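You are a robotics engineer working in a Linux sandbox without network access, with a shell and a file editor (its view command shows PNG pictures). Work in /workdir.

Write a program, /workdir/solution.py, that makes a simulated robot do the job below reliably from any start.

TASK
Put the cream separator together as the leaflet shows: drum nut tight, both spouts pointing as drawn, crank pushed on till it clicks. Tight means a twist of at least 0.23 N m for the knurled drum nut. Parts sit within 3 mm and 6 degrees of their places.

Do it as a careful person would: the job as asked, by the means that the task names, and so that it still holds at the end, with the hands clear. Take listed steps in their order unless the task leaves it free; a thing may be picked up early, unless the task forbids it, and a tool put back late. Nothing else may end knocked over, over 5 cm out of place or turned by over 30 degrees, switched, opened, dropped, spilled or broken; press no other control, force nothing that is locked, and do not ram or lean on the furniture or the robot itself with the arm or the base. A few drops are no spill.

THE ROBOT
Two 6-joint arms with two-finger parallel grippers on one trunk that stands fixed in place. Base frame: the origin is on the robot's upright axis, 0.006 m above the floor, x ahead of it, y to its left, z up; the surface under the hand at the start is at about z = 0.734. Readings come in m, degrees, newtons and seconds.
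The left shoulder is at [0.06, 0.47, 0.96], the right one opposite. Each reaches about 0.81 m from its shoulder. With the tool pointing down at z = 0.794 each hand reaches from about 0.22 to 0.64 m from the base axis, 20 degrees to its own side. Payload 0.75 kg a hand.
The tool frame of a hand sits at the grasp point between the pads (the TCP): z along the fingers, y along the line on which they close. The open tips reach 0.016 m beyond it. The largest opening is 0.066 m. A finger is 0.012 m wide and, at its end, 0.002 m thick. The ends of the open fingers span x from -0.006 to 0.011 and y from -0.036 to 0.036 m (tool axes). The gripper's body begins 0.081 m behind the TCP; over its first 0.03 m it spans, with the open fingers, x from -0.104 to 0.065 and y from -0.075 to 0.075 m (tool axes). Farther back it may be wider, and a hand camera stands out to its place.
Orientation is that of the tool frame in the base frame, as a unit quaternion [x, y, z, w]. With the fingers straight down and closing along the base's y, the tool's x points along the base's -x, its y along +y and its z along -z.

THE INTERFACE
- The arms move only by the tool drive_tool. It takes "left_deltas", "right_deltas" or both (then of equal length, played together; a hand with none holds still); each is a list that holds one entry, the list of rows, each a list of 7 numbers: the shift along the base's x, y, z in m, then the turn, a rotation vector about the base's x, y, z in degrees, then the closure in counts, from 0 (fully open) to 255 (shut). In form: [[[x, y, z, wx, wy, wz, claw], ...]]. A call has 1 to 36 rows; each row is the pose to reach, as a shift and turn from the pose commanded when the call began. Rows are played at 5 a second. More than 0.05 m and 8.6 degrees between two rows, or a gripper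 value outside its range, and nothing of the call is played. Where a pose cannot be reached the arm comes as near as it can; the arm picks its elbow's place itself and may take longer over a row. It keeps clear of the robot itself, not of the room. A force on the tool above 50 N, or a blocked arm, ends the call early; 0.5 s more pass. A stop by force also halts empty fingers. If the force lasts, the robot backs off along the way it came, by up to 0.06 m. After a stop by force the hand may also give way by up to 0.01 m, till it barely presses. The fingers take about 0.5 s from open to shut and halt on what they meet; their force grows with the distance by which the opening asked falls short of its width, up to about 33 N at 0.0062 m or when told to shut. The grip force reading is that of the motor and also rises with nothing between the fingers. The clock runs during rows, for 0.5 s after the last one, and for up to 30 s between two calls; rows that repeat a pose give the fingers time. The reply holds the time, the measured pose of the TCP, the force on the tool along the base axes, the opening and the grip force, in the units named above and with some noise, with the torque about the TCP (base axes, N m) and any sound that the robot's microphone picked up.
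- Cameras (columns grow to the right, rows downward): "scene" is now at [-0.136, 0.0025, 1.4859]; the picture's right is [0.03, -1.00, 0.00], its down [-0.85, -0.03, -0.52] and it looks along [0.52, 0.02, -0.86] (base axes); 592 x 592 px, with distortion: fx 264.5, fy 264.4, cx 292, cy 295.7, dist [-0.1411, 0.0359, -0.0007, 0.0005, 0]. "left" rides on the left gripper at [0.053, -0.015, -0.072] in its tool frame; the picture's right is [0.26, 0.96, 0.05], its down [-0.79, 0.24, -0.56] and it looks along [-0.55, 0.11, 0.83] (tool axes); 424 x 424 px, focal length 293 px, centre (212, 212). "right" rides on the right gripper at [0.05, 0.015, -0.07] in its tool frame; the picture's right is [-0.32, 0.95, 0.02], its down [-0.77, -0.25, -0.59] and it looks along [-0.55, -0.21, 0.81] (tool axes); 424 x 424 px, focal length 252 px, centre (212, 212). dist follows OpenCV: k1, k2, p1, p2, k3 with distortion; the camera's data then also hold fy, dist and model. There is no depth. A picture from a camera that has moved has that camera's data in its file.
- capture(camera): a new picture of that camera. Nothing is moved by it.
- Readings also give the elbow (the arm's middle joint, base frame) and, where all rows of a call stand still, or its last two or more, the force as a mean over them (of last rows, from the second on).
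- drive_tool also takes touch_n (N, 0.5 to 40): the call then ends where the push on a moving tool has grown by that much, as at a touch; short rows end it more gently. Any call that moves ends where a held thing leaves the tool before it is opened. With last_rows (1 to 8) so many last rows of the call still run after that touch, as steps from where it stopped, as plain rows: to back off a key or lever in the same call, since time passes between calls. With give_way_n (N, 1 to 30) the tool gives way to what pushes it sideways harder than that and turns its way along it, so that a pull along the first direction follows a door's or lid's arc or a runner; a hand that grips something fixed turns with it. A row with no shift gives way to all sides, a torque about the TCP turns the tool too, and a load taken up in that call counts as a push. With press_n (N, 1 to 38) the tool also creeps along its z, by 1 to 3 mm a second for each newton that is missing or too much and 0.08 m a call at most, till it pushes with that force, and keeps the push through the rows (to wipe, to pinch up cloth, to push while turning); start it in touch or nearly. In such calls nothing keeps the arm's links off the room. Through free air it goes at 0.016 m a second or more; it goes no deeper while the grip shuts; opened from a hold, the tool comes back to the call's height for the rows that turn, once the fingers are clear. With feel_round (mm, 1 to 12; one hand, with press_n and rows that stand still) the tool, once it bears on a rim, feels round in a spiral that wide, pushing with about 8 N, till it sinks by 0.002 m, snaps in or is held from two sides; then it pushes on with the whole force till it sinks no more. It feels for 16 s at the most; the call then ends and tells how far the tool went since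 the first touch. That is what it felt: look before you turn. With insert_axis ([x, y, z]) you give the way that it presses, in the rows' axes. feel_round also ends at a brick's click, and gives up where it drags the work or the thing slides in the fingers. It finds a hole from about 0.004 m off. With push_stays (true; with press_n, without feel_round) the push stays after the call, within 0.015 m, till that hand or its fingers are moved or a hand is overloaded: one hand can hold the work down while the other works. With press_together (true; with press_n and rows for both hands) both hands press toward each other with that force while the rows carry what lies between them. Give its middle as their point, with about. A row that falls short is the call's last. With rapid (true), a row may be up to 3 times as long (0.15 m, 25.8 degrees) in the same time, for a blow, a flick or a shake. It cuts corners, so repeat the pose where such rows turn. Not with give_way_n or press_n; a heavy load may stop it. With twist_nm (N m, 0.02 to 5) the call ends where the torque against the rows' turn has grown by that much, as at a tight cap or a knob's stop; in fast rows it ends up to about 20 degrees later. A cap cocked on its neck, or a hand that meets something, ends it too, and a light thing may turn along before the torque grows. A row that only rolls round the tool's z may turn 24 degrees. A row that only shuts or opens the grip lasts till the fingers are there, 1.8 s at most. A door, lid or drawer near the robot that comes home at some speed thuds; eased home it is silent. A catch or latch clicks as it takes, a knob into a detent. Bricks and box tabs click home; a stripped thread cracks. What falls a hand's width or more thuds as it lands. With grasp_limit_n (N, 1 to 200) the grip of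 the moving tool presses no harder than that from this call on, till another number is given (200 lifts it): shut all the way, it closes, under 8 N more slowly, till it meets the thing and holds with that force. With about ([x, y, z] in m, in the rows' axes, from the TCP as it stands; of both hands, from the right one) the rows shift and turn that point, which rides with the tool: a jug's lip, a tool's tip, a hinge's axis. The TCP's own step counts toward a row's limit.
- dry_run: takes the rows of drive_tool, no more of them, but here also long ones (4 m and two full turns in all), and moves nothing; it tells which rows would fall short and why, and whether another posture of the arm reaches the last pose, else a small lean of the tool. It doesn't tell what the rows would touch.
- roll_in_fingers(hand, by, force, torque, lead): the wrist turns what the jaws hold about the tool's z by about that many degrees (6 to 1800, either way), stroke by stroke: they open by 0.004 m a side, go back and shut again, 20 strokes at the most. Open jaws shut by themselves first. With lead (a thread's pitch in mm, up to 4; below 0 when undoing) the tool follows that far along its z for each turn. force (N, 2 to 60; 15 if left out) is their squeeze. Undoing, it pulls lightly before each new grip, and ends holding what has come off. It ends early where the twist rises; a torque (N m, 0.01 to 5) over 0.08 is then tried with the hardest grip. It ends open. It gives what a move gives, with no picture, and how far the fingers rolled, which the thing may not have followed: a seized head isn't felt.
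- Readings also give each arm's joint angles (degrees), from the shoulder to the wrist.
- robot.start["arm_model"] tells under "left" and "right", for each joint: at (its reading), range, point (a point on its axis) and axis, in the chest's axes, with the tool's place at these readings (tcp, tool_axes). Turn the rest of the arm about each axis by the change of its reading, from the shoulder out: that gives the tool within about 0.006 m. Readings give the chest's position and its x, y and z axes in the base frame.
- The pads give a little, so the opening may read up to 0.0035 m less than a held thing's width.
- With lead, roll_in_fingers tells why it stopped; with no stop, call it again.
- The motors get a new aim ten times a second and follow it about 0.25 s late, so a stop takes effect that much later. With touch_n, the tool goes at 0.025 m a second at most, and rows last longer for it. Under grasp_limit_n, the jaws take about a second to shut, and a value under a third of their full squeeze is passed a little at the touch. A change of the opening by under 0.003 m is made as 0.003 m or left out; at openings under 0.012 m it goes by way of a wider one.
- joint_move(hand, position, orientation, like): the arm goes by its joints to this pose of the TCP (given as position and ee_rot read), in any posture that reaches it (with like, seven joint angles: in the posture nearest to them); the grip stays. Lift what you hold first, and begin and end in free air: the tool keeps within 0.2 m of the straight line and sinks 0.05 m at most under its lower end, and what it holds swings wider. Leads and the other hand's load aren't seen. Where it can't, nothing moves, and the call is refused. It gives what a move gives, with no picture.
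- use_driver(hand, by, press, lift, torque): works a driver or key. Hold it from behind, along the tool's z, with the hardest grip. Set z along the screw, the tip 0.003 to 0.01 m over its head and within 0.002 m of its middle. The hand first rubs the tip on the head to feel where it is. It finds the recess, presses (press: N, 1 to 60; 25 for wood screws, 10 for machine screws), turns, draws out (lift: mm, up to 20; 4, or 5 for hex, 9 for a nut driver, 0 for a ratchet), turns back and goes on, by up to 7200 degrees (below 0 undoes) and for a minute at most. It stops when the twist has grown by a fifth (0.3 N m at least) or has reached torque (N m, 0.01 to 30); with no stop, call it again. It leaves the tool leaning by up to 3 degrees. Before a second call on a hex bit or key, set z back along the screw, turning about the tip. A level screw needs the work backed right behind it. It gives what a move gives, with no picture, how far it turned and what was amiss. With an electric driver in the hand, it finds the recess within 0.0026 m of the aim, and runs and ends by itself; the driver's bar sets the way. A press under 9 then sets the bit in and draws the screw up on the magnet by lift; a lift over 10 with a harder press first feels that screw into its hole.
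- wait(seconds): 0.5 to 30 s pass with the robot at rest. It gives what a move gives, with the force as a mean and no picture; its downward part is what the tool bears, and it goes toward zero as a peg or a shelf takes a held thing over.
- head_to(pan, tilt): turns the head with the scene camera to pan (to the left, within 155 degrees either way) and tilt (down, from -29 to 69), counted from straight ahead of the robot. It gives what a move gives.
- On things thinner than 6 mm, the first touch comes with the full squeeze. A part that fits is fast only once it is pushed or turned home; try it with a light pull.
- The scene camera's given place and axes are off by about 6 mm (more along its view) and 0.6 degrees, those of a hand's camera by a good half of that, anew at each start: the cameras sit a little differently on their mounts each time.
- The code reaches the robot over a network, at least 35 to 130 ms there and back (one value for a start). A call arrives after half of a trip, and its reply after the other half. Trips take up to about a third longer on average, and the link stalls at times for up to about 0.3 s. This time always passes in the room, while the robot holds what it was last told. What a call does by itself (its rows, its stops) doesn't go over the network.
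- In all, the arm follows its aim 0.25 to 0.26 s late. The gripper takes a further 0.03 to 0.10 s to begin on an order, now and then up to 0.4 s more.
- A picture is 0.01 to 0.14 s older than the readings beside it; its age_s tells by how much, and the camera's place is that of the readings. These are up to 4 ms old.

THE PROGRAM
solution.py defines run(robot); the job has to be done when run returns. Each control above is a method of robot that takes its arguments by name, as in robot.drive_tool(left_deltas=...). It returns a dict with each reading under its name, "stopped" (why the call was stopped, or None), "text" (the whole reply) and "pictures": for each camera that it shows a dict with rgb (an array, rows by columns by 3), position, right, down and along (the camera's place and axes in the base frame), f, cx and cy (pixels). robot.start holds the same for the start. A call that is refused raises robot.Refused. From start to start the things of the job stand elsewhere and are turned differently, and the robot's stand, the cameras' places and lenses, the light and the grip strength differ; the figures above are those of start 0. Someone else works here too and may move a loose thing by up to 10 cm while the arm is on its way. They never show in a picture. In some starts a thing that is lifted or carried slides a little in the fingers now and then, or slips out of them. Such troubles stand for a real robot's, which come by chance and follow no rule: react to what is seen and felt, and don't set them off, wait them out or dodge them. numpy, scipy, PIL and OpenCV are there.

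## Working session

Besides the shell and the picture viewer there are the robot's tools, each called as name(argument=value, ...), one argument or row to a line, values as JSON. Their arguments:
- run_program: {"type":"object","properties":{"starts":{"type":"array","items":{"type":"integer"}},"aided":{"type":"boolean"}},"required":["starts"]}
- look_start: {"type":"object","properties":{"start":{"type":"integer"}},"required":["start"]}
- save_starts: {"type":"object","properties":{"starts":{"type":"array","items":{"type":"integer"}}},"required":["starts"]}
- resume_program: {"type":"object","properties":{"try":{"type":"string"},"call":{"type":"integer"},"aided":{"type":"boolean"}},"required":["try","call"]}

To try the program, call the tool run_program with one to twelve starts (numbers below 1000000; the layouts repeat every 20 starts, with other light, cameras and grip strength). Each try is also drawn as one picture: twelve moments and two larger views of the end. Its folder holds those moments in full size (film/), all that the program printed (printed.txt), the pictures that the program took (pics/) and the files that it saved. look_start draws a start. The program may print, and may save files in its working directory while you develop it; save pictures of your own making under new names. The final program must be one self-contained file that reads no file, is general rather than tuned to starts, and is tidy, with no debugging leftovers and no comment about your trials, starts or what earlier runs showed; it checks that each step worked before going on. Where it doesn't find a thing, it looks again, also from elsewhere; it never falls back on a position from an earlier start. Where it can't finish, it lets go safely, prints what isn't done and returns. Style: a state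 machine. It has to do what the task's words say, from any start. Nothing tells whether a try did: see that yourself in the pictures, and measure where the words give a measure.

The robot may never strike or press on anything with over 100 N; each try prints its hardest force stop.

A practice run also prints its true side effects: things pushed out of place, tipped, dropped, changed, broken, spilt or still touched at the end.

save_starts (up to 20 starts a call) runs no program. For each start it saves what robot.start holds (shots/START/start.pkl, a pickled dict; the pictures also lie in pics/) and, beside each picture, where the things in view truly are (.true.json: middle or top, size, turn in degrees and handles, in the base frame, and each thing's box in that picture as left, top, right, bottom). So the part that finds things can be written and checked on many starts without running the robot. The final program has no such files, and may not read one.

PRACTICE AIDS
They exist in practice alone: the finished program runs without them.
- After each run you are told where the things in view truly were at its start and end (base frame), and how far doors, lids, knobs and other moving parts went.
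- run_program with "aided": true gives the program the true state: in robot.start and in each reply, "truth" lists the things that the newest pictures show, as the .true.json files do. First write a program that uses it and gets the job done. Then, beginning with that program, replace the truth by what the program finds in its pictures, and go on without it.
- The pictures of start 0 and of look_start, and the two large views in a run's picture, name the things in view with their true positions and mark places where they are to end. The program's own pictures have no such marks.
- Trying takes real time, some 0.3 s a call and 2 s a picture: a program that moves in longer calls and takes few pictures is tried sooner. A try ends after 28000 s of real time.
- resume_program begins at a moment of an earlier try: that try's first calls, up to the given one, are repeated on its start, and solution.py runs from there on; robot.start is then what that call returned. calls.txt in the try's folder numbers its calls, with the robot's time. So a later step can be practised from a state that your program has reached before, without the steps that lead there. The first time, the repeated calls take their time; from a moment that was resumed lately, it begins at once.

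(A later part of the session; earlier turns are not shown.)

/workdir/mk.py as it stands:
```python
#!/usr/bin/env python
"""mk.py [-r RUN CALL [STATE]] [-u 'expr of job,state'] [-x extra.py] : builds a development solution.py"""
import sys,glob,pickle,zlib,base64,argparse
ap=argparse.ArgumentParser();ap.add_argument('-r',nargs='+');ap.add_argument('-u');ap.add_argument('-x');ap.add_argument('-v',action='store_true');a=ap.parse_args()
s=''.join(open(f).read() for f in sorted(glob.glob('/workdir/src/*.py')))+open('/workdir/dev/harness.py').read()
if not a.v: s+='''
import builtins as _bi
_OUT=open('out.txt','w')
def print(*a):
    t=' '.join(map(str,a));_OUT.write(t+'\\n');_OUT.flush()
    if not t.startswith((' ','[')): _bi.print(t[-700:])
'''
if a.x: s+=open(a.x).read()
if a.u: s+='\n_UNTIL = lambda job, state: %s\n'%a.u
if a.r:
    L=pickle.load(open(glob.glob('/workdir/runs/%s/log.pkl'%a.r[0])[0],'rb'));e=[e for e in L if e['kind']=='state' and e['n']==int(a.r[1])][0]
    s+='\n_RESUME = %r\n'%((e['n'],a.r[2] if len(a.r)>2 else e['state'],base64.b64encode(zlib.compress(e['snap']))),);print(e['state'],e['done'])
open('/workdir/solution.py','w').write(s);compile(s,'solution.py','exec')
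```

```bash
cd /workdir; sed -n 290,540p src/h_job.py; cat /tmp/g0.txt /tmp/g1.txt
```

```text
        self.travel(arm, arm.joints((part.pose @ self.plan.hold).shifted(self.plan.side * APPROACH)))
        if part.place == "askew":
            return self.grasp
        views, was = [self.picture(arm)], part.pose
        sigma = doubt((5, 5, 1.5), (0, 0, 4 * (part.kind in UNROUND or was.axis[2] < 0.5)))
        if world.track(part, views, sigma, world.scatter(part, views, Pose(was.p), sigma)) < SURE:
            part.pose, part.place = was, "lost"
            return self.search
        return self.grasp if np.linalg.norm(part.pose.p - was.p) < 0.008 else self.choose

    def grasp(self):
        arm, part, hold = self.arm, self.part, self.plan.hold
        tool = part.pose @ hold
        self.advance(tool)
        self.pinch()
        self.source = resting(part.pose) if part.place == "table" else self.seats(self.done, self.planner)[0]._replace(pose=part.pose)
        arm.load, arm.hold, part.place = part, arm.tool().inv() @ part.pose, "hand"
        arm.hold.p[1] = hold.inv().p[1]
        self.retreat = tool.shifted(self.source.out * self.source.rise)
        return self.lift

    def lift(self):
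        self.arm.line(self.retreat, 0.006, False)
        if np.linalg.norm(self.arm.tool().p - self.retreat.p) > 0.018:
            raise Stopped(f"the {self.part.kind} doesn't come free")
        self.retreat = None
        return self.carry

    def carry(self):
        arm = self.arm
        self.travel(arm, arm.joints(self.goal.pose.shifted(self.goal.out * self.goal.rise) @ self.plan.hold))
        return self.align

    def align(self):
        arm, part = self.arm, self.part
        side = [] if self.parking else self.look(self.planner.other(arm), part.at(part.pose.shifted(-Z * 0.04 * self.goal.out[2])), 0.25, 30)
        self.inspect([self.picture(arm)] + side)
        return self.lower

    def lower(self):
        arm, part, goal = self.arm, self.part, self.goal
        drop = max(0.5 * MM, PUSH_FITS.get(part.kind, 0) * MM * (not self.parking), goal.floor - self.upright(0)(PAD)[:, 2].min())
        entry, self.retreat = max(goal.entry, drop - 3 * MM), self.upright(goal.rise)
        if goal.rise - entry > 0.035 and not self.parking:
            for height in np.linspace(goal.rise - 0.008, entry + 0.016, 4):
                arm.settle(self.upright(height), -goal.out, 3 * MM)
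            self.inspect([self.picture(arm), self.picture(self.planner.other(arm))])
        for height, within in ((18, 4), (12, 3), (7, 2), (3, 0.7)):
            if self.height > entry + (height - 2) * MM or height < 15:
                arm.settle(self.upright(entry + height * MM), -goal.out, within * MM)
        if part.kind == "nut" and not self.parking:
            return self.engage
        heights = [entry - depth * MM for depth in (2, 7, 17, 32, 47, 62, 77) if entry - depth * MM > drop + 2 * MM]
        for height in heights + [drop] * bool(drop < entry + 2 * MM):
            if not arm.settle(self.upright(height), -goal.out, 1.5 * MM, 0.005):
                break
        if self.height > max(drop + 3 * MM, entry - 5 * MM) and not self.parking:
            self.count(f"fit the {part.kind}", 6)
            return self.lift
        return self.press if part.kind in PUSH_FITS and not self.parking else self.release

    def press(self):
        """Pushes the part home step by step, and harder where it doesn't move."""
        arm, force, clicks = self.arm, 5, self.part.kind == "crank"
        for _ in range(30):
            before = self.height
            arm.push(self.upright(before - 2 * MM), -self.goal.out * force)
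            note(kind="press", force=force, at=self.world.one("body").local(self.part.pose.p) / MM, F=arm.reply[arm.side + "_force"], turn=arm.tool().angle(self.upright(0)))
            home = arm.reply.get("heard") if clicks else self.height < MM
            force += 4 * (before - self.height < 0.8 * MM)
            if home or force > 42 or np.linalg.norm(arm.reply[arm.side + "_force"]) > 46:
                break
        arm.line(self.upright(self.height), free=False)
        if home:
            return self.release
        self.count(f"fit the {self.part.kind}", 6)
        return self.lift

    def release(self):
        self.let_go("table" if self.parking else "put", self.goal.pose)
        return self.choose if self.parking else self.verify

    def verify(self):
        """Measures how the part sits on the machine, with further pictures where it seems amiss."""
        part, world, seat, out = self.part, self.world, self.goal.pose, self.goal.out
        views = [self.picture(arm) for arm in self.arms]
        for arm in (None, self.planner.other(self.arm), self.arm):
            part.pose = seat
            views += self.look(arm, part, 0.22, 35, views) if arm else []
            world.fit(views, {}, (6, 4, 3), world.machine())
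            spins = {"crank": (4, 60, 4), **dict.fromkeys(SPOUTS, 4)}.get(part.kind, (4, 4, 0))
            guesses = world.scatter(part, views, seat, doubt(4, spins))
            guesses += [seat.shifted(out * height) for height in np.arange(5 * MM, self.goal.entry, 5 * MM)]
            merit = world.track(part, views, doubt(5, 8), guesses, world.machine(), lambda pose: (pose.p - seat.p) @ out > -2 * MM)
            off = seat.inv() @ part.pose
            turned = off.angle(Pose()) if part.kind in SPOUTS else angle(off.R @ seat.R.T @ out, seat.R.T @ out)
            if merit > SURE and np.linalg.norm(off.p) < 2.2 * MM and turned < 3.5:
                part.place = "machine"
                self.done += 1
                self.tries.clear()
                return self.choose
        part.place = "lost" if merit < SURE else "thread" if part.kind == "nut" else "askew"
        return self.tighten if part.place == "thread" else self.choose

    def engage(self):
        """Presses the nut lightly on the spindle while turning it, and feels by a pull whether it has taken the thread."""
        arm, goal = self.arm, self.goal
        for depth in (0, 3, 6):
            tool = self.upright(goal.entry - depth * MM)
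            arm.line(tool, free=False)
            note(kind="miss", arm=arm, goal=tool)
        easy = [all(arm.strain(arm.joints(pose.turned(turn(Z, -by), goal.pose.p))) < 2.2 for pose in (tool, backed(tool)))
                for by in range(10, 70, 10)]
        if easy[0]:
            arm.twist(tool, goal.pose.p, 10 * (easy + [False]).index(False), 5, TWIST)
        height = self.height
        arm.push(self.upright(height + 2 * MM), Z * 5)
        note(kind="pull", at=height / MM, rose=(self.height - height) / MM)
        if self.height > height + 2 * MM:
            self.count("start the nut", 8)
            return self.lift
        arm.line(self.upright(height), free=False)
        self.let_go("thread", Pose(goal.pose.p + Z * height))
        return self.tighten

    def tighten(self):
        """Runs the nut down stroke by stroke, till it withstands the full twist, and again from a fresh grip."""
        nut, seat = self.part, self.goal.pose
        arm, stroke = self.planner.stroke(nut)
        if not arm:
            raise Unfinished("no hand can turn the nut")
        tool, span = nut.pose @ stroke[0], 10 * (len(stroke) - 1)
        self.plan, sinks = Plan(0, arm, stroke[0], self.goal, -tool.axis), THREAD_PITCH * MM * span / 360
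        self.travel(arm, arm.joints(backed(tool)))
        self.advance(tool)
        while True:
            self.count("tighten the nut", 5400 // span)
            self.pinch()
            nearly = nut.pose.p[2] - sinks < seat.p[2] + 1.5 * MM
            turned = arm.twist(nut.pose @ stroke[0], seat.p, span, 3 if nearly else 7, TWIST)
            note(kind="stroke", degrees=span, stopped=not turned, left=(nut.pose.p[2] - seat.p[2]) / MM, T=arm.reply[arm.side + "_ft_torque"][2])
            if not turned:
                break
            self.stalls *= nearly
            nut.pose.p[2] = max(seat.p[2], nut.pose.p[2] - sinks)
            arm.fingers(gape(nut, stroke[0]))
            arm.follow([arm.joints(nut.pose @ hold) for hold in stroke[-2::-1]])
            if not arm.settle(nut.pose @ stroke[0], 0 * Z, 1.5 * MM):
                raise Stopped("the fingers are held back")
        self.stalls += 1
        self.let_go("put" if self.stalls > 1 else "thread", nut.pose)
        return self.verify if self.stalls > 1 else self.tighten

    def search(self):
        """Looks for what is missing: round where it was last seen, and by turns all over the table."""
        world, attempt = self.world, self.count("find the " + STEPS[self.done], 6)
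        lost = [part for part in world.parts if part.place == "lost"]
        if lost and attempt % 2:
            mark, views = world.laid("tank", lost[0].pose.p), []
            near, far = self.nearest(mark.pose.p)
            for arm in (near, far, near):
                views += self.look(arm, mark, 0.34, 45 + 5 * attempt, views)
            world.parts.remove(lost[0])
            if not world.find([lost[0].kind], views, mark.pose.p[:2], (0.14, 0.14), 0.42):
                world.parts.append(lost[0])
            return self.choose
        views = []
        for y, x in product(np.linspace(-0.5, 0.5, 5), (-0.16, 0.02, 0.2)):
            mark = world.laid("tank", world.bench.pose([x, y, 0]))
            views += self.look(self.nearest(mark.pose.p)[0], mark, 0.34, 45 + 5 * attempt)
        world.renew(views, ROUNDS)
        return self.choose

    def recover(self):
        """After a stop: feels whether the part is still held, gets the hand clear and takes up the work again."""
        self.count("get on after a stop", 10)
        if not self.plan:
            return self.read_leaflet if self.leaflet else self.survey
        arm, part = self.arm, self.part
        if arm.load:
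            arm.fingers(0)
            if not self.holding():
                self.let_go("lost", part.pose)
            elif part.kind == "nut" and np.linalg.norm(part.pose.p - self.goal.pose.p) < self.goal.entry + 3 * MM and not self.parking:
                self.let_go("thread", Pose(self.goal.pose.p + Z * self.height))
            else:
                return self.lift if self.retreat else self.carry
        elif self.planner.clearance(arm, arm.q) < 0.01:
            self.let_go({"table": "lost", "askew": "put"}.get(part.place, part.place), part.pose)
        return {"put": self.verify, "thread": self.tighten}.get(part.place, self.choose)

    def give_up(self):
        """Puts what is held back where it came from; failing that, straight down."""
        again, self.quitting = self.quitting, True
        self.tries.clear()
        if not (self.plan and self.arm and self.arm.load):
            return self.report if again else self.finish
        if not again:
            self.plan, self.parking = self.plan._replace(goal=self.source), True
            return self.lift if self.retreat else self.carry
        with suppress(Stopped, self.robot.Refused):
            self.arm.line(self.arm.tool().shifted(Z * (self.world.table - self.part.surface()[:, 2].min())), 0.004, touch_n=10)
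        return self.release

    def finish(self):
        for arm in self.arms:
            self.travel(arm, arm.rest())
        return self.report

    def report(self):
        left = Counter(STEPS[self.done:])
        print("Not done: " + ", ".join(f"{n} x {kind}" for kind, n in left.items()) if left else "The separator is put together.")


def survey_poses(arm, body):
    """The tool's poses for a first look at this arm's half of the table and at the body, all well above the work."""
    side, bearing, lowest = arm.sign, heading(body - arm.shoulder), body[2] + 0.2

    def towards(target, bearing, dip, distance, cant=0):
        tool = arm.gaze(target, bearing, dip, distance, cant)
        for _ in range(20):
            wrist = backed(tool, arm.links[2]).p - arm.shoulder
            tool = tool.shifted(-unit(wrist * [1, 1, 0]) * max(0, np.linalg.norm(wrist) - 0.585))
            tool = tool.turned(between(tool.R @ arm.mount.R @ SIGHT, target - tool(arm.mount.p)), tool(arm.mount.p))
        return tool.shifted(Z * max(0, lowest - tool.p[2]))

    def table(x, aside, swing, dip):
        target = np.array([x, body[1] + aside * side, body[2] - 0.09])
        return towards(target, heading(target - arm.shoulder) + swing * side, dip, 0.42)

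    def level(swing, lean):
        R = turn(Z, bearing + swing * side)
        return Pose(body - R @ X * 0.21 + Z * 0.2, R @ turn(Y, 180 - lean))

    return [table(0.36, 0.48, 0, 68), table(0.62, 0.46, 0, 60), table(body[0] + 0.14, 0.2, 25, 60),
            towards(body, -105 * side, 50, 0.36), table(body[0] + 0.12, 0, -25, 65),
            towards(body, bearing - 15 * side, 45, 0.32, -30 * side), towards(body, bearing, 68, 0.32),
            towards(body, bearing + 15 * side, 45, 0.32, 30 * side), level(-18, 45), level(18, 30),
            towards(body, 0, 52, 0.36), table(0.33, 0, -20, 75), table(0.35, 0.24, -90, 70)]


def run(robot):
    job = Job(robot)
    job.run(job.survey)
0 (17) 30s cream> 2.6, float> 1.3
1 (9) 34s cream> 1.3, plug> 3.5 16s
25 (9) 17s cream> 1.4
26 (17) 28s cream> 2.6
```

```bash
cd /workdir/dev; cat t21.py; time timeout 560 python t21.py 027:4 2>&1 | tail -50 | cut -c1-200
```

```text
"""offline survey on recorded runs: t21.py RUN:START ..."""
from rp import *
class Fake:
    Refused=KeyError
    def __init__(s,R):
        s.R=R;s.start=R.of('start')[0]['r'];s.caps=sorted(R.files);s.last=s.start
    def capture(s,camera):
        n=s.caps.pop(0);r=s.R.reply(n);assert camera in r['pictures'];return r
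    def __getattr__(s,name):
        def f(**k): return s.R.reply(s.caps[0]-1)
        return f
def survey(name):
    R=Run(name);j=Job(Fake(R));globals()['_JOB']=j;j.survey();return R,j
if __name__=='__main__':
  ims=[]
  for name in sys.argv[1:]:
    import io,contextlib;f=io.StringIO();t0=time.process_time()
    with contextlib.redirect_stdout(f): R,j=survey(name)
    print(name,'%.0fs'%(time.process_time()-t0),re.sub(r'\[.*?\]|   find |\n','',f.getvalue().replace('\n','|')))
    w=j.world;b=w.one('body');print('   table',b.pose.local(w.bench.pose.p)*1e3,'%.1f'%heading(b.pose.R.T@w.bench.pose.R[:,0]),'leaflet',w.bench.pose.local(j.leaflet.pose.p)*1e3,'%.2f %.2f'%(j.leaflet.scale,w.scale))
    T={(t['name'],round(t['centre'][0],2),round(t['centre'][1],2)):t for n in sorted(R.files)[:27] for t in R.truth(n)}
    print('   off',[(p.kind,round(d*1e3)) for p in w.parts if p.kind in STEPS and p.kind not in UNROUND for d in [min([np.linalg.norm(t['centre'][:2]-p.pose.p[:2]) for t in T.values() if {'disc':'cone','float':'red fl','tank':'tank','ring':'sealing'}.get(p.kind,p.kind) in t['name']],default=9.999)] if d>.003],Counter(STEPS)-Counter(p.kind for p in w.parts))
    o=Overview(R.reply(min(R.files))['pictures']['scene']);x,y=np.mgrid[.6:-.4:-0.005,.9:-.9:-0.005];b=w.bench
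    im=o.colours(b.pose(np.dstack([x,y,0*x]))).astype(np.uint8)[...,::-1].copy()
    for v in (.65,-.65): im[::6,int((.9-v)/.005)]=(0,0,255)
    for v in (.455,-.275): im[int((.6-v)/.005),::6]=(0,0,255)
    for p in b.pose.local(j.leaflet.outline(o.pose.p,.02)[0]):
        e=b.pose.local(o.pose.p);q=e+(p-e)*e[2]/(e[2]-p[2]);cv2.circle(im,(int((.9-q[1])/.005),int((.6-q[0])/.005)),1,(0,255,0))
    cv2.imwrite('/workdir/tmp/ov_%s.png'%name.split(':')[1],im)

import resource;print('rss',resource.getrusage(0).ru_maxrss//1000)
027:4 60s tank 77 |milk spout 81 27 22 |cream spout 87 2 1 |chamber 55 49 40 |ring 84 44 40 |float 91 33 32 |carrier 78 1 0 |disc 80 72 67 66 64 51 46 42 40 18 |top disc 61 41 32 |cover 82 5 4 |nut 83
   table [-5.  20.5 -0.7] 2.7 leaflet [226. 404.  -0.] 1.00 0.95
   off [('float', 3), ('ring', 6), ('tank', 9999), ('chamber', 9), ('nut', 9999), ('cover', 5), ('carrier', 5), ('disc', 5), ('disc', 5), ('disc', 5), ('top disc', 8), ('plug', 9999), ('disc', 4), ('d
rss 371
real	1m34.312s
user	0m59.559s
sys	0m1.452s
```

```bash
cd /workdir; cat src/e_world.py
```

```text
# ---------------------------------------------------------------- what is known of the room

def doubt(shift_mm, turn_degrees):
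    """Standard deviations of a pose; each argument is one number, or one for each axis."""
    return np.r_[np.broadcast_to(shift_mm, 3) * MM, np.radians(np.broadcast_to(turn_degrees, 3))] + 1e-7


ON_TABLE = doubt((20, 20, 0), (0, 0, 20))
ROUGH_CAMERA, STEADY_CAMERA = doubt(1.0, 0.3), doubt(0.3, 0.08)
SURE = 0.3  # the agreement with the pictures above which a part counts as found


class World:
    """The parts, their common scale, the table's height and the arms' errors, all fitted to the pictures."""

    def __init__(self, arms):
        self.arms = arms
        self.parts = []
        self.scale, self.table = 1.0, 0.74
        self.room = [Part("robot", Pose(), 1.0)]  # what else is in the arms' way
        self.bench = None  # the table's top

    def one(self, kind):
        return next((part for part in self.parts if part.kind == kind), None)

    def area(self):
        """The middle and the half sizes of the stretch of table in which parts are looked for."""
        return (0.51, self.one("body").pose.p[1]), (0.34, 0.7)

    def laid(self, kind, xy, yaw=0.0):
        height = self.table + RESTS_AT.get(kind, 0) * MM * self.scale
        return Part(kind, Pose([xy[0], xy[1], height], turn(Z, yaw)), self.scale)

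    def fit(self, views, loose, reaches, fixed=(), calibrate=False, hiding=None):
        """Moves the loose parts ({part: doubt}) and the cameras till the outlines lie on the edges.
        Returns, for each part, how many of its samples are visible and how many of those found an edge."""
        parts, hiding = [*loose, *fixed], self.parts if hiding is None else hiding
        moved = np.zeros(6 * len(loose))
        shared = 36 if calibrate else 0
        size = shared + 6 * len(loose)
        sigma = np.concatenate([Arm.DOUBT, Arm.DOUBT, [0.05, 0.02]] * calibrate + [*loose.values(), []])
        for reach in reaches:
            wanted = np.concatenate([-self.arms[0].errors, -self.arms[1].errors, [0, 0]] * calibrate + [-moved])
            terms = [self.terms(view, parts, hiding, len(loose), shared, reach) for view in views]
            left = [term[2] for term in terms]
            for _ in range(4):
                normal, right, own = np.diag(sigma ** -2.0), wanted / sigma ** 2, []
                for view, (lens, rest, offset, weight, _), residual in zip(views, terms, left):
                    w = weight / (1 + (residual / (0.3 * reach)) ** 2) ** 2
                    cross = (lens.T * w) @ rest
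                    solved = np.linalg.solve((lens.T * w) @ lens + np.diag(view.doubt ** -2.0),
                                             np.c_[lens.T @ (w * offset) + (view.anchor - view.nudge) / view.doubt ** 2, cross])
                    normal = normal + (rest.T * w) @ rest - cross.T @ solved[:, 1:]
                    right = right + rest.T @ (w * offset) - cross.T @ solved[:, 0]
                    own.append(solved)
                step = np.linalg.solve(normal, right) if size else right
                nudges = [solved[:, 0] - solved[:, 1:] @ step for solved in own]
                left = [term[2] - term[0] @ nudge - term[1] @ step for term, nudge in zip(terms, nudges)]
            if calibrate:
                self.recalibrate(step[:shared])
            moved += step[shared:]
            for part, move in zip(loose, step[shared:].reshape(-1, 6)):
                part.pose = part.pose.turned(spin(move[3:])).shifted(move[:3])
            for view, nudge in zip(views, nudges):
                view.nudge = view.nudge + nudge
                view.locate()
        tally = np.zeros((len(parts), 2))
        for view, (_, _, _, weight, owner), residual in zip(views, terms, left):
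            found = weight * (abs(residual) < 0.9)
            view.match = found.sum() / (len(found) + 10)
            np.add.at(tally, owner, np.c_[np.ones(len(found)), found])
        return dict(zip(parts, tally))

    def terms(self, view, parts, hiding, count, shared, reach):
        """One view's edge offsets, and their derivatives by its camera's pose and by all other unknowns."""
        points, pixels, normals, owner = view.outline(parts, hiding)
        offset, weight = view.edges(pixels, normals, reach) if len(points) else (np.zeros(0), np.zeros(0))
        pull = view.pull(points, normals)
        lens = -np.c_[pull, np.cross(points - view.pose.p, pull)]
        rest = np.zeros((len(points), shared + 6 * count))
        origin = np.array([part.pose.p for part in parts])[owner]
        rows = np.flatnonzero(owner < count)
        rest[rows[:, None], shared + 6 * owner[rows, None] + np.arange(6)] = np.c_[pull, np.cross(points - origin, pull)][rows]
        if shared:
            k = 17 * self.arms.index(view.arm)
            rest[:, k:k + 17] = lens @ view.arm.eye_jacobian(view.q)
            rest[:, 34] = (pull * (points - origin * [1, 1, 0] - Z * self.table)).sum(1)
            rest[:, 35] = pull[:, 2]
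        return lens, rest, offset, weight, owner

    def recalibrate(self, step):
        for k, arm in enumerate(self.arms):
            arm.errors = arm.errors + step[17 * k:17 * k + 17]
        self.scale *= 1 + step[34]
        for part in self.parts:
            part.scale = self.scale
            part.pose = part.pose.shifted(Z * (step[35] + step[34] * (part.pose.p[2] - self.table)))
        self.table += step[35]

    def find_body(self, views, guess):
        """Calibrates both arms on the bolted body, which the scene camera has placed roughly."""
        body = self.laid("body", guess)
        self.parts, body.place = [body], "machine"
        body.solids = SHAPES["body"][:1]
        views = [view for view in views if view.shows(view.project(body.point([(0, 0, 40), (0, 0, 130)]))).all()]
        for width in (44, 14):
            shifts = [self.slide(view, body, width) for view in views]
            self.absorb(views, body, shifts)
        self.fit(views, {body: ON_TABLE}, (6, 5, 4), calibrate=True)
        body.solids = SHAPES["body"]
        turned = [body.at(Pose(body.pose.p, turn(Z, yaw))) for yaw in np.arange(-45, 45, 1.5)]
        body.pose = turned[np.argmax(self.agreement(views, turned, 1.5))].pose
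        self.fit(views, {body: ON_TABLE}, (6, 5, 4, 3, 3, 2, 2), calibrate=True)
        return views

    def slide(self, view, body, width):
        """Where the body's foot and top lie in the picture: its outline is tried at all shifts up to width."""
        _, pixels, normals, _ = view.outline([body], spacing=7)
        field = view.grain(width / 20 + 0.5)
        marks = view.project(body.point([(0, 0, 30), (0, 0, 170)]))
        pivot = marks.mean(0)
        steps = np.linspace(-width, width, 37)
        shifts = np.stack(np.meshgrid(steps, steps), -1).reshape(-1, 1, 2).astype(np.float32)
        best = (-1, marks)
        for zoom in 1 + width / 600 * np.linspace(-1, 1, 5):
            for cant in width / 12 * np.linspace(-1, 1, 3):
                R = turn(Z, cant)[:2, :2]
                moved = ((pixels - pivot) @ R.T * zoom + pivot).astype(np.float32)
                score = sample(field, moved + shifts).reshape(len(shifts), -1) @ doubled(normals @ R.T).ravel().astype(np.float32)
                if score.max() > best[0]:
                    best = (score.max(), (marks - pivot) @ R.T * zoom + pivot + shifts[score.argmax()])
        return best[1]

    def absorb(self, views, body, marks):
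        """Explains where the body's foot and top were seen by the arms' errors and the body's place."""
        sigma = np.r_[Arm.DOUBT, Arm.DOUBT, 0.04, 0.01, 0.02, 0.02]
        for tolerance in (30, 15, 8, 4, 3, 3):
            points = np.repeat(body.point([(0, 0, 30), (0, 0, 170)]), 2, axis=0)
            normal = np.diag(sigma ** -2.0)
            right = -np.r_[self.arms[0].errors, self.arms[1].errors, self.scale - 1, 0, 0, 0] / sigma ** 2
            for view, seen in zip(views, marks):
                pull = view.pull(points, np.tile(np.eye(2), (2, 1)))
                rows, k = np.zeros((4, 38)), 17 * self.arms.index(view.arm)
                rows[:, k:k + 17] = -np.c_[pull, np.cross(points - view.pose.p, pull)] @ view.arm.eye_jacobian(view.q)
                rows[:, 34:] = np.c_[pull[:, 2] * (points[:, 2] - self.table), pull[:, 2], pull[:, :2]]
                miss = (seen - view.project(points[::2])).ravel()
                weight = 0.25 / (1 + (miss @ miss) / (2 * tolerance ** 2)) ** 2
                normal, right = normal + weight * rows.T @ rows, right + weight * rows.T @ miss
            step = np.linalg.solve(normal, right)
            self.recalibrate(step)
            body.pose = body.pose.shifted([step[36], step[37], 0])
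            for view in views:
                view.locate()

    def agreement(self, views, candidates, blur, others=()):
        """For each candidate, how well the pictures' edges run along its outline (0 by chance, 1 at best)."""
        total = np.zeros((len(candidates), 2))
        for view in views:
            field = view.grain(blur)
            for k, part in enumerate(candidates):
                _, pixels, normals, _ = view.outline([part], others, 5)
                if len(pixels):
                    total[k] += (sample(field, pixels[None])[0] * doubled(normals)).sum(), len(pixels)
        return total[:, 0] / (total[:, 1] + 10)

    def missing(self, kinds):
        return Counter(kinds) - Counter(part.kind for part in self.parts if part.place != "lost")

    def find(self, kinds, views, centre, span, least, fallen=True):
        """Looks for parts of these kinds on the table within span of centre, and enters the best matches."""
        wanted, found = Counter(kinds), []
        tried = [(self.settle(part, views), part) for kind in wanted for model in self.models(kind, fallen)
                 for part in self.candidates(model, views, centre, span)[:wanted[kind] + max(5, 24 // len(wanted))]]
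        for kind in wanted:
            note(kind="find", what=kind, tried=sorted([(round(m, 2), np.round(p.pose.p[:2], 3)) for m, p in tried if p.kind == kind], key=lambda o: -o[0]))
        for merit, part in sorted(tried, key=lambda option: -option[0]):
            if merit > least and wanted[part.kind] and self.apart(part, found):
                found.append(part)
                wanted[part.kind] -= 1
        self.parts += found
        return found

    def renew(self, views, rounds):
        """Finds all the loose parts anew. One that doesn't show is kept, unless another is found in its place."""
        old = [part for part in self.parts if part.place in ("table", "lost") and part.kind in rounds[-1][0]]
        self.parts = [part for part in self.parts if part not in old]
        new = [part for kinds, least in rounds for part in self.find(self.missing(kinds), views, *self.area(), max(least, 0.38))]
        self.parts += [part for part in old if self.missing(rounds[-1][0])[part.kind] and self.apart(part, new)]

    def apart(self, part, others):
        return all(np.linalg.norm((part.pose.p - other.pose.p)[:2]) > self.spacing(part.kind, other.kind) for other in others)

    def models(self, kind, fallen):
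        """A part as it is laid out, and, if it may have been moved, as it lies elsewhere: last on the bare table."""
        return [self.laid(kind, (0, 0))] + [Part(kind, Pose(Z * self.table + pose.p * self.scale, pose.R), self.scale)
                                            for pose in LIES.get(kind, []) if fallen]

    def candidates(self, model, views, centre, span):
        """Parts at the places where the pictures hint at one, the likeliest first."""
        x, y = np.meshgrid(*(c + np.arange(-s, s, 4 * MM) for c, s in zip(centre, span)), indexing="ij")
        places = np.c_[x.ravel(), y.ravel(), np.zeros(x.size)]
        kind = model.kind
        if kind == "crank" or model.pose.axis[2] < 0.5:
            score, turns = self.footprint_votes(views, model, places, x.shape)
        else:
            tall = [part for part in self.parts if part.solids[0].radius > 0.05 or part.place == "hand"]
            votes = sum(view.votes(model, places, tall) for view in views)
            score, turns = votes[:, 0] / (votes[:, 1] + 0.3), np.broadcast_to(np.eye(3), (x.size, 3, 3))
        score[self.bench.distance(places + Z * self.table) > 0.01] = 0
        for part in self.parts:
            if part.place == "table" and part.kind in FOOTPRINT:
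                away = np.linalg.norm(places[:, :2] - part.pose.p[:2], axis=1)
                score[away < self.spacing(kind, part.kind)] = 0
                score[away < 0.03] *= 1 + ((kind, part.kind) == ("plug", "stand"))
        grid = score.reshape(x.shape).astype(np.float32)
        peaks = np.flatnonzero((grid == cv2.dilate(grid, np.ones((7, 7)))) & (grid > 0.4 * grid.max()))
        return [model.at(Pose(model.pose.p + places[k], turns[k])) for k in peaks[np.argsort(-score[peaks])]]

    def spacing(self, a, b):
        """How near two things of these kinds can stand to each other."""
        return -1 if {a, b} == {"plug", "stand"} else (FOOTPRINT.get(a, 10) + FOOTPRINT.get(b, 10) - 12) * MM * self.scale

    def footprint_votes(self, views, model, places, shape):
        """Matches the dark crank on either face, or the white plug, at any turn against the table seen from above."""
        tint, sign, flips = ([0, 1, 1], -1, (0, 180)) if model.kind == "crank" else ([1, 0, 0], 1, [0])
        points = places + model.pose.p
        layers = []
        for view in views:
            pixels, sight = view.project(points), view.pose.p - points
            seen = view.shows(pixels) & (unit(sight)[:, 2] > 0.5)
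            if seen.any():
                light = np.log(sample(view.tones, pixels.reshape(*shape, 2)) @ tint).ravel()
                layers.append([(light - np.median(light[seen])) * seen, seen] * unit(sight)[:, 2] ** 4)
        total, weight = np.sum(layers, axis=0) if layers else np.zeros((2, len(places)))
        contrast = np.clip(sign * total / (weight + 1e-3), 0, 0.5).reshape(shape).astype(np.float32)
        cells = np.c_[np.mgrid[-34:35, -34:35].reshape(2, -1).T, np.zeros(69 * 69)] * 4 * MM
        turns = np.array([turn(Z, yaw) @ turn(X, flip) @ model.pose.R for yaw in range(0, 360, 6) for flip in flips])
        scores = []
        for R in turns:
            gap = model.at(Pose(R=R)).distance(cells + Z * 3 * MM).reshape(69, 69)
            inside, border = gap < MM, (gap > 4 * MM) & (gap < 11 * MM)
            scores.append(cv2.filter2D(contrast, -1, inside / inside.sum() - border / border.sum()).ravel())
        return np.max(scores, axis=0), turns[np.argmax(scores, axis=0)]

    def best_views(self, part, views, count=5):
        sizes = [len(view.outline([part], self.parts, 8)[0]) for view in views]
        return [views[k] for k in np.argsort(sizes)[::-1][:count] if sizes[k]]

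    def settle(self, part, views):
        """Fits a part that stands on the table to the pictures that show it best; returns its agreement."""
        views = [copy(view) for view in self.best_views(part, views)]
        if not views:
            return 0.0
        if part.kind in SPOUTS:
            part.solids = SHAPES[part.kind][:1]
        self.fit(views, {part: ON_TABLE}, (6, 4, 3))
        if part.kind in SPOUTS:
            pipes = [part.at(Pose(part.pose.p, turn(Z, yaw))) for yaw in range(0, 360, 3)]
            for pipe in pipes:
                pipe.solids = pipe.solids[1:]
            part.pose, part.solids = pipes[np.argmax(self.agreement(views, pipes, 2.0, [part]))].pose, SHAPES[part.kind]
            self.fit(views, {part: ON_TABLE}, (6, 4, 3))
        return self.agreement(views, [part], 0.7, self.parts)[0] * self.likeness(part, views)

    def likeness(self, part, views):
        """1 where the pictures show the part's colour on its surface, less the more they differ from it."""
        points, tones = part.surface(0.006), []
        for view in views:
            seen = points[view.shows(view.project(points))]
            for other in {part, *self.parts}:
                seen = seen[~other.hides(seen, view.pose.p)]
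            if len(seen):
                tones += list(2 * np.log(sample(view.tones, view.project(seen)[None])[0]))
        if not tones:
            return 0.0
        hue = np.median(np.array(tones) @ [[1, 0], [-1, -1], [0, 1]], axis=0)
        wanted = np.array(HUES.get(part.kind, (0, 0)))
        miss = min(np.linalg.norm(hue - wanted * strength) for strength in (0.7, 1, 1.3))
        return float(np.exp(-0.5 * (max(0, miss - 0.2) / 0.15) ** 2))

    def add_holders(self, views):
        """Enters what the parts rest on."""
        discs = [part for part in self.parts if part.kind == "disc"]
        if len(discs) > 4:
            places = np.array([disc.pose.p[:2] for disc in discs])
            along = np.linalg.svd(places - places.mean(0))[2][0]
            self.parts += [self.laid("board", places.mean(0), heading(along) + 90)] + [self.laid("peg", p) for p in places]
        if self.one("ring"):
            crosses = [self.laid("cross", self.one("ring").pose.p, yaw) for yaw in range(0, 90, 15)]
            near = self.best_views(crosses[0], views, 3)
            for cross in crosses:
                self.fit(near, {cross: ON_TABLE}, (6, 4, 3), [self.one("ring")])
            self.parts.append(crosses[np.argmax(self.agreement(near, crosses, 0.7, self.parts))])

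    def machine(self):
        return [part for part in self.parts if part.place == "machine"]

    def track(self, part, views, sigma, guesses, fixed=(), allowed=lambda pose: True):
        """Fits one part from the most promising of the guessed poses; returns its agreement with the pictures."""
        others = [other for other in self.parts if other is not part and np.linalg.norm(other.middle - part.middle) < 0.3]
        still = [view.frozen() for view in views]
        results = [(-1.0, guesses[0])]
        for guess in guesses:
            part.pose = guess
            self.fit(still, {part: sigma}, (4, 3, 2), hiding=others)
            if allowed(part.pose):
                results.append((self.agreement(still, [part], 0.7, others)[0], part.pose))
        merit, part.pose = max(results, key=lambda result: result[0])
        if fixed and merit > 0:
            self.fit(views, {part: sigma}, (3, 2), fixed, hiding=others)
            merit = self.agreement(views, [part], 0.7, others)[0]
        note(kind="track", part=part, views=views, merits=[merit] + [result[0] for result in results[1:]], guess=guesses[0])
        return merit

    def scatter(self, part, views, frame, sigma, count=4):
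        """The part's pose, and the few others that suit the pictures best among many random moves in this frame."""
        outlines = []
        for view in views:
            points, _, normals, _ = view.outline([part], self.parts, 7)
            if len(points):
                outlines.append((view, frame.local(points).astype(np.float32), doubled(normals).ravel().astype(np.float32)))

        def merits(moves, blur):
            total, turns = np.zeros(len(moves)), Rotation.from_rotvec(moves[:, 3:]).as_matrix()
            for view, points, normals in outlines:
                lens = view.pose.inv() @ frame
                c = (lens.R @ turns).astype(np.float32) @ points.T + lens(moves[:, :3]).astype(np.float32)[..., None]
                pixels = (c[:, :2] * view.focal / np.maximum(c[:, 2:], 0.01)).transpose(0, 2, 1) + view.centre.astype(np.float32)
                total += sample(view.grain(blur), pixels).reshape(len(moves), -1) @ normals
            return total

        random = np.random.default_rng(0)
        moves = random.normal(size=(5000, 6)) * sigma * random.uniform(0.2, 1, (5000, 1))
        moves = moves[np.argsort(-merits(moves, 3.0))[:24]]
        for blur, size in ((2.5, 1.2), (2.0, 0.8), (1.5, 0.5), (1.0, 0.3)):
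            steps = random.normal(size=(len(moves), 60, 6)) * np.minimum(sigma, doubt(size, 1.5 * size))
            tried = moves[:, None] + steps * np.linspace(0, 1, 60)[:, None] ** 0.5
            scores = merits(tried.reshape(-1, 6), blur).reshape(len(moves), -1)
            moves = tried[np.arange(len(moves)), scores.argmax(1)]
        poses = [part.pose]
        for move in moves[np.argsort(-scores.max(1))]:
            pose = frame @ Pose(move[:3], spin(move[3:])) @ frame.inv() @ part.pose
            if all(np.linalg.norm(pose.p - other.p) > MM or angle(pose.axis, other.axis) > 2 for other in poses):
                poses.append(pose)
        return poses[:count + 1]
```

```bash
cd /workdir; sleep 420; cat /tmp/g0.txt /tmp/g1.txt | cut -c1-200
```

```text
0 (17) 30s cream> 2.6, float> 1.3
1 (9) 34s cream> 1.3, plug> 3.5 16s
2 (17) 34s cream> 2.6, plug> 3.4
25 (9) 17s cream> 1.4
26 (17) 28s cream> 2.6
```

```bash
cd /workdir; cat /tmp/g0.txt /tmp/g1.txt | cut -c1-200; pkill -f gen.py; ./mk.py -u 'max([v for k,v in job.tries.items() if "tighten" not in k],default=0)>4'; df -h /workdir | tail -1; du -sh runs
```

```text
0 (17) 30s cream> 2.6, float> 1.3
1 (9) 34s cream> 1.3, plug> 3.5 16s
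2 (17) 34s cream> 2.6, plug> 3.4
25 (9) 17s cream> 1.4
26 (17) 28s cream> 2.6
/dev/vda        252G  3.0G   79G   4% /
1.5G	runs
```

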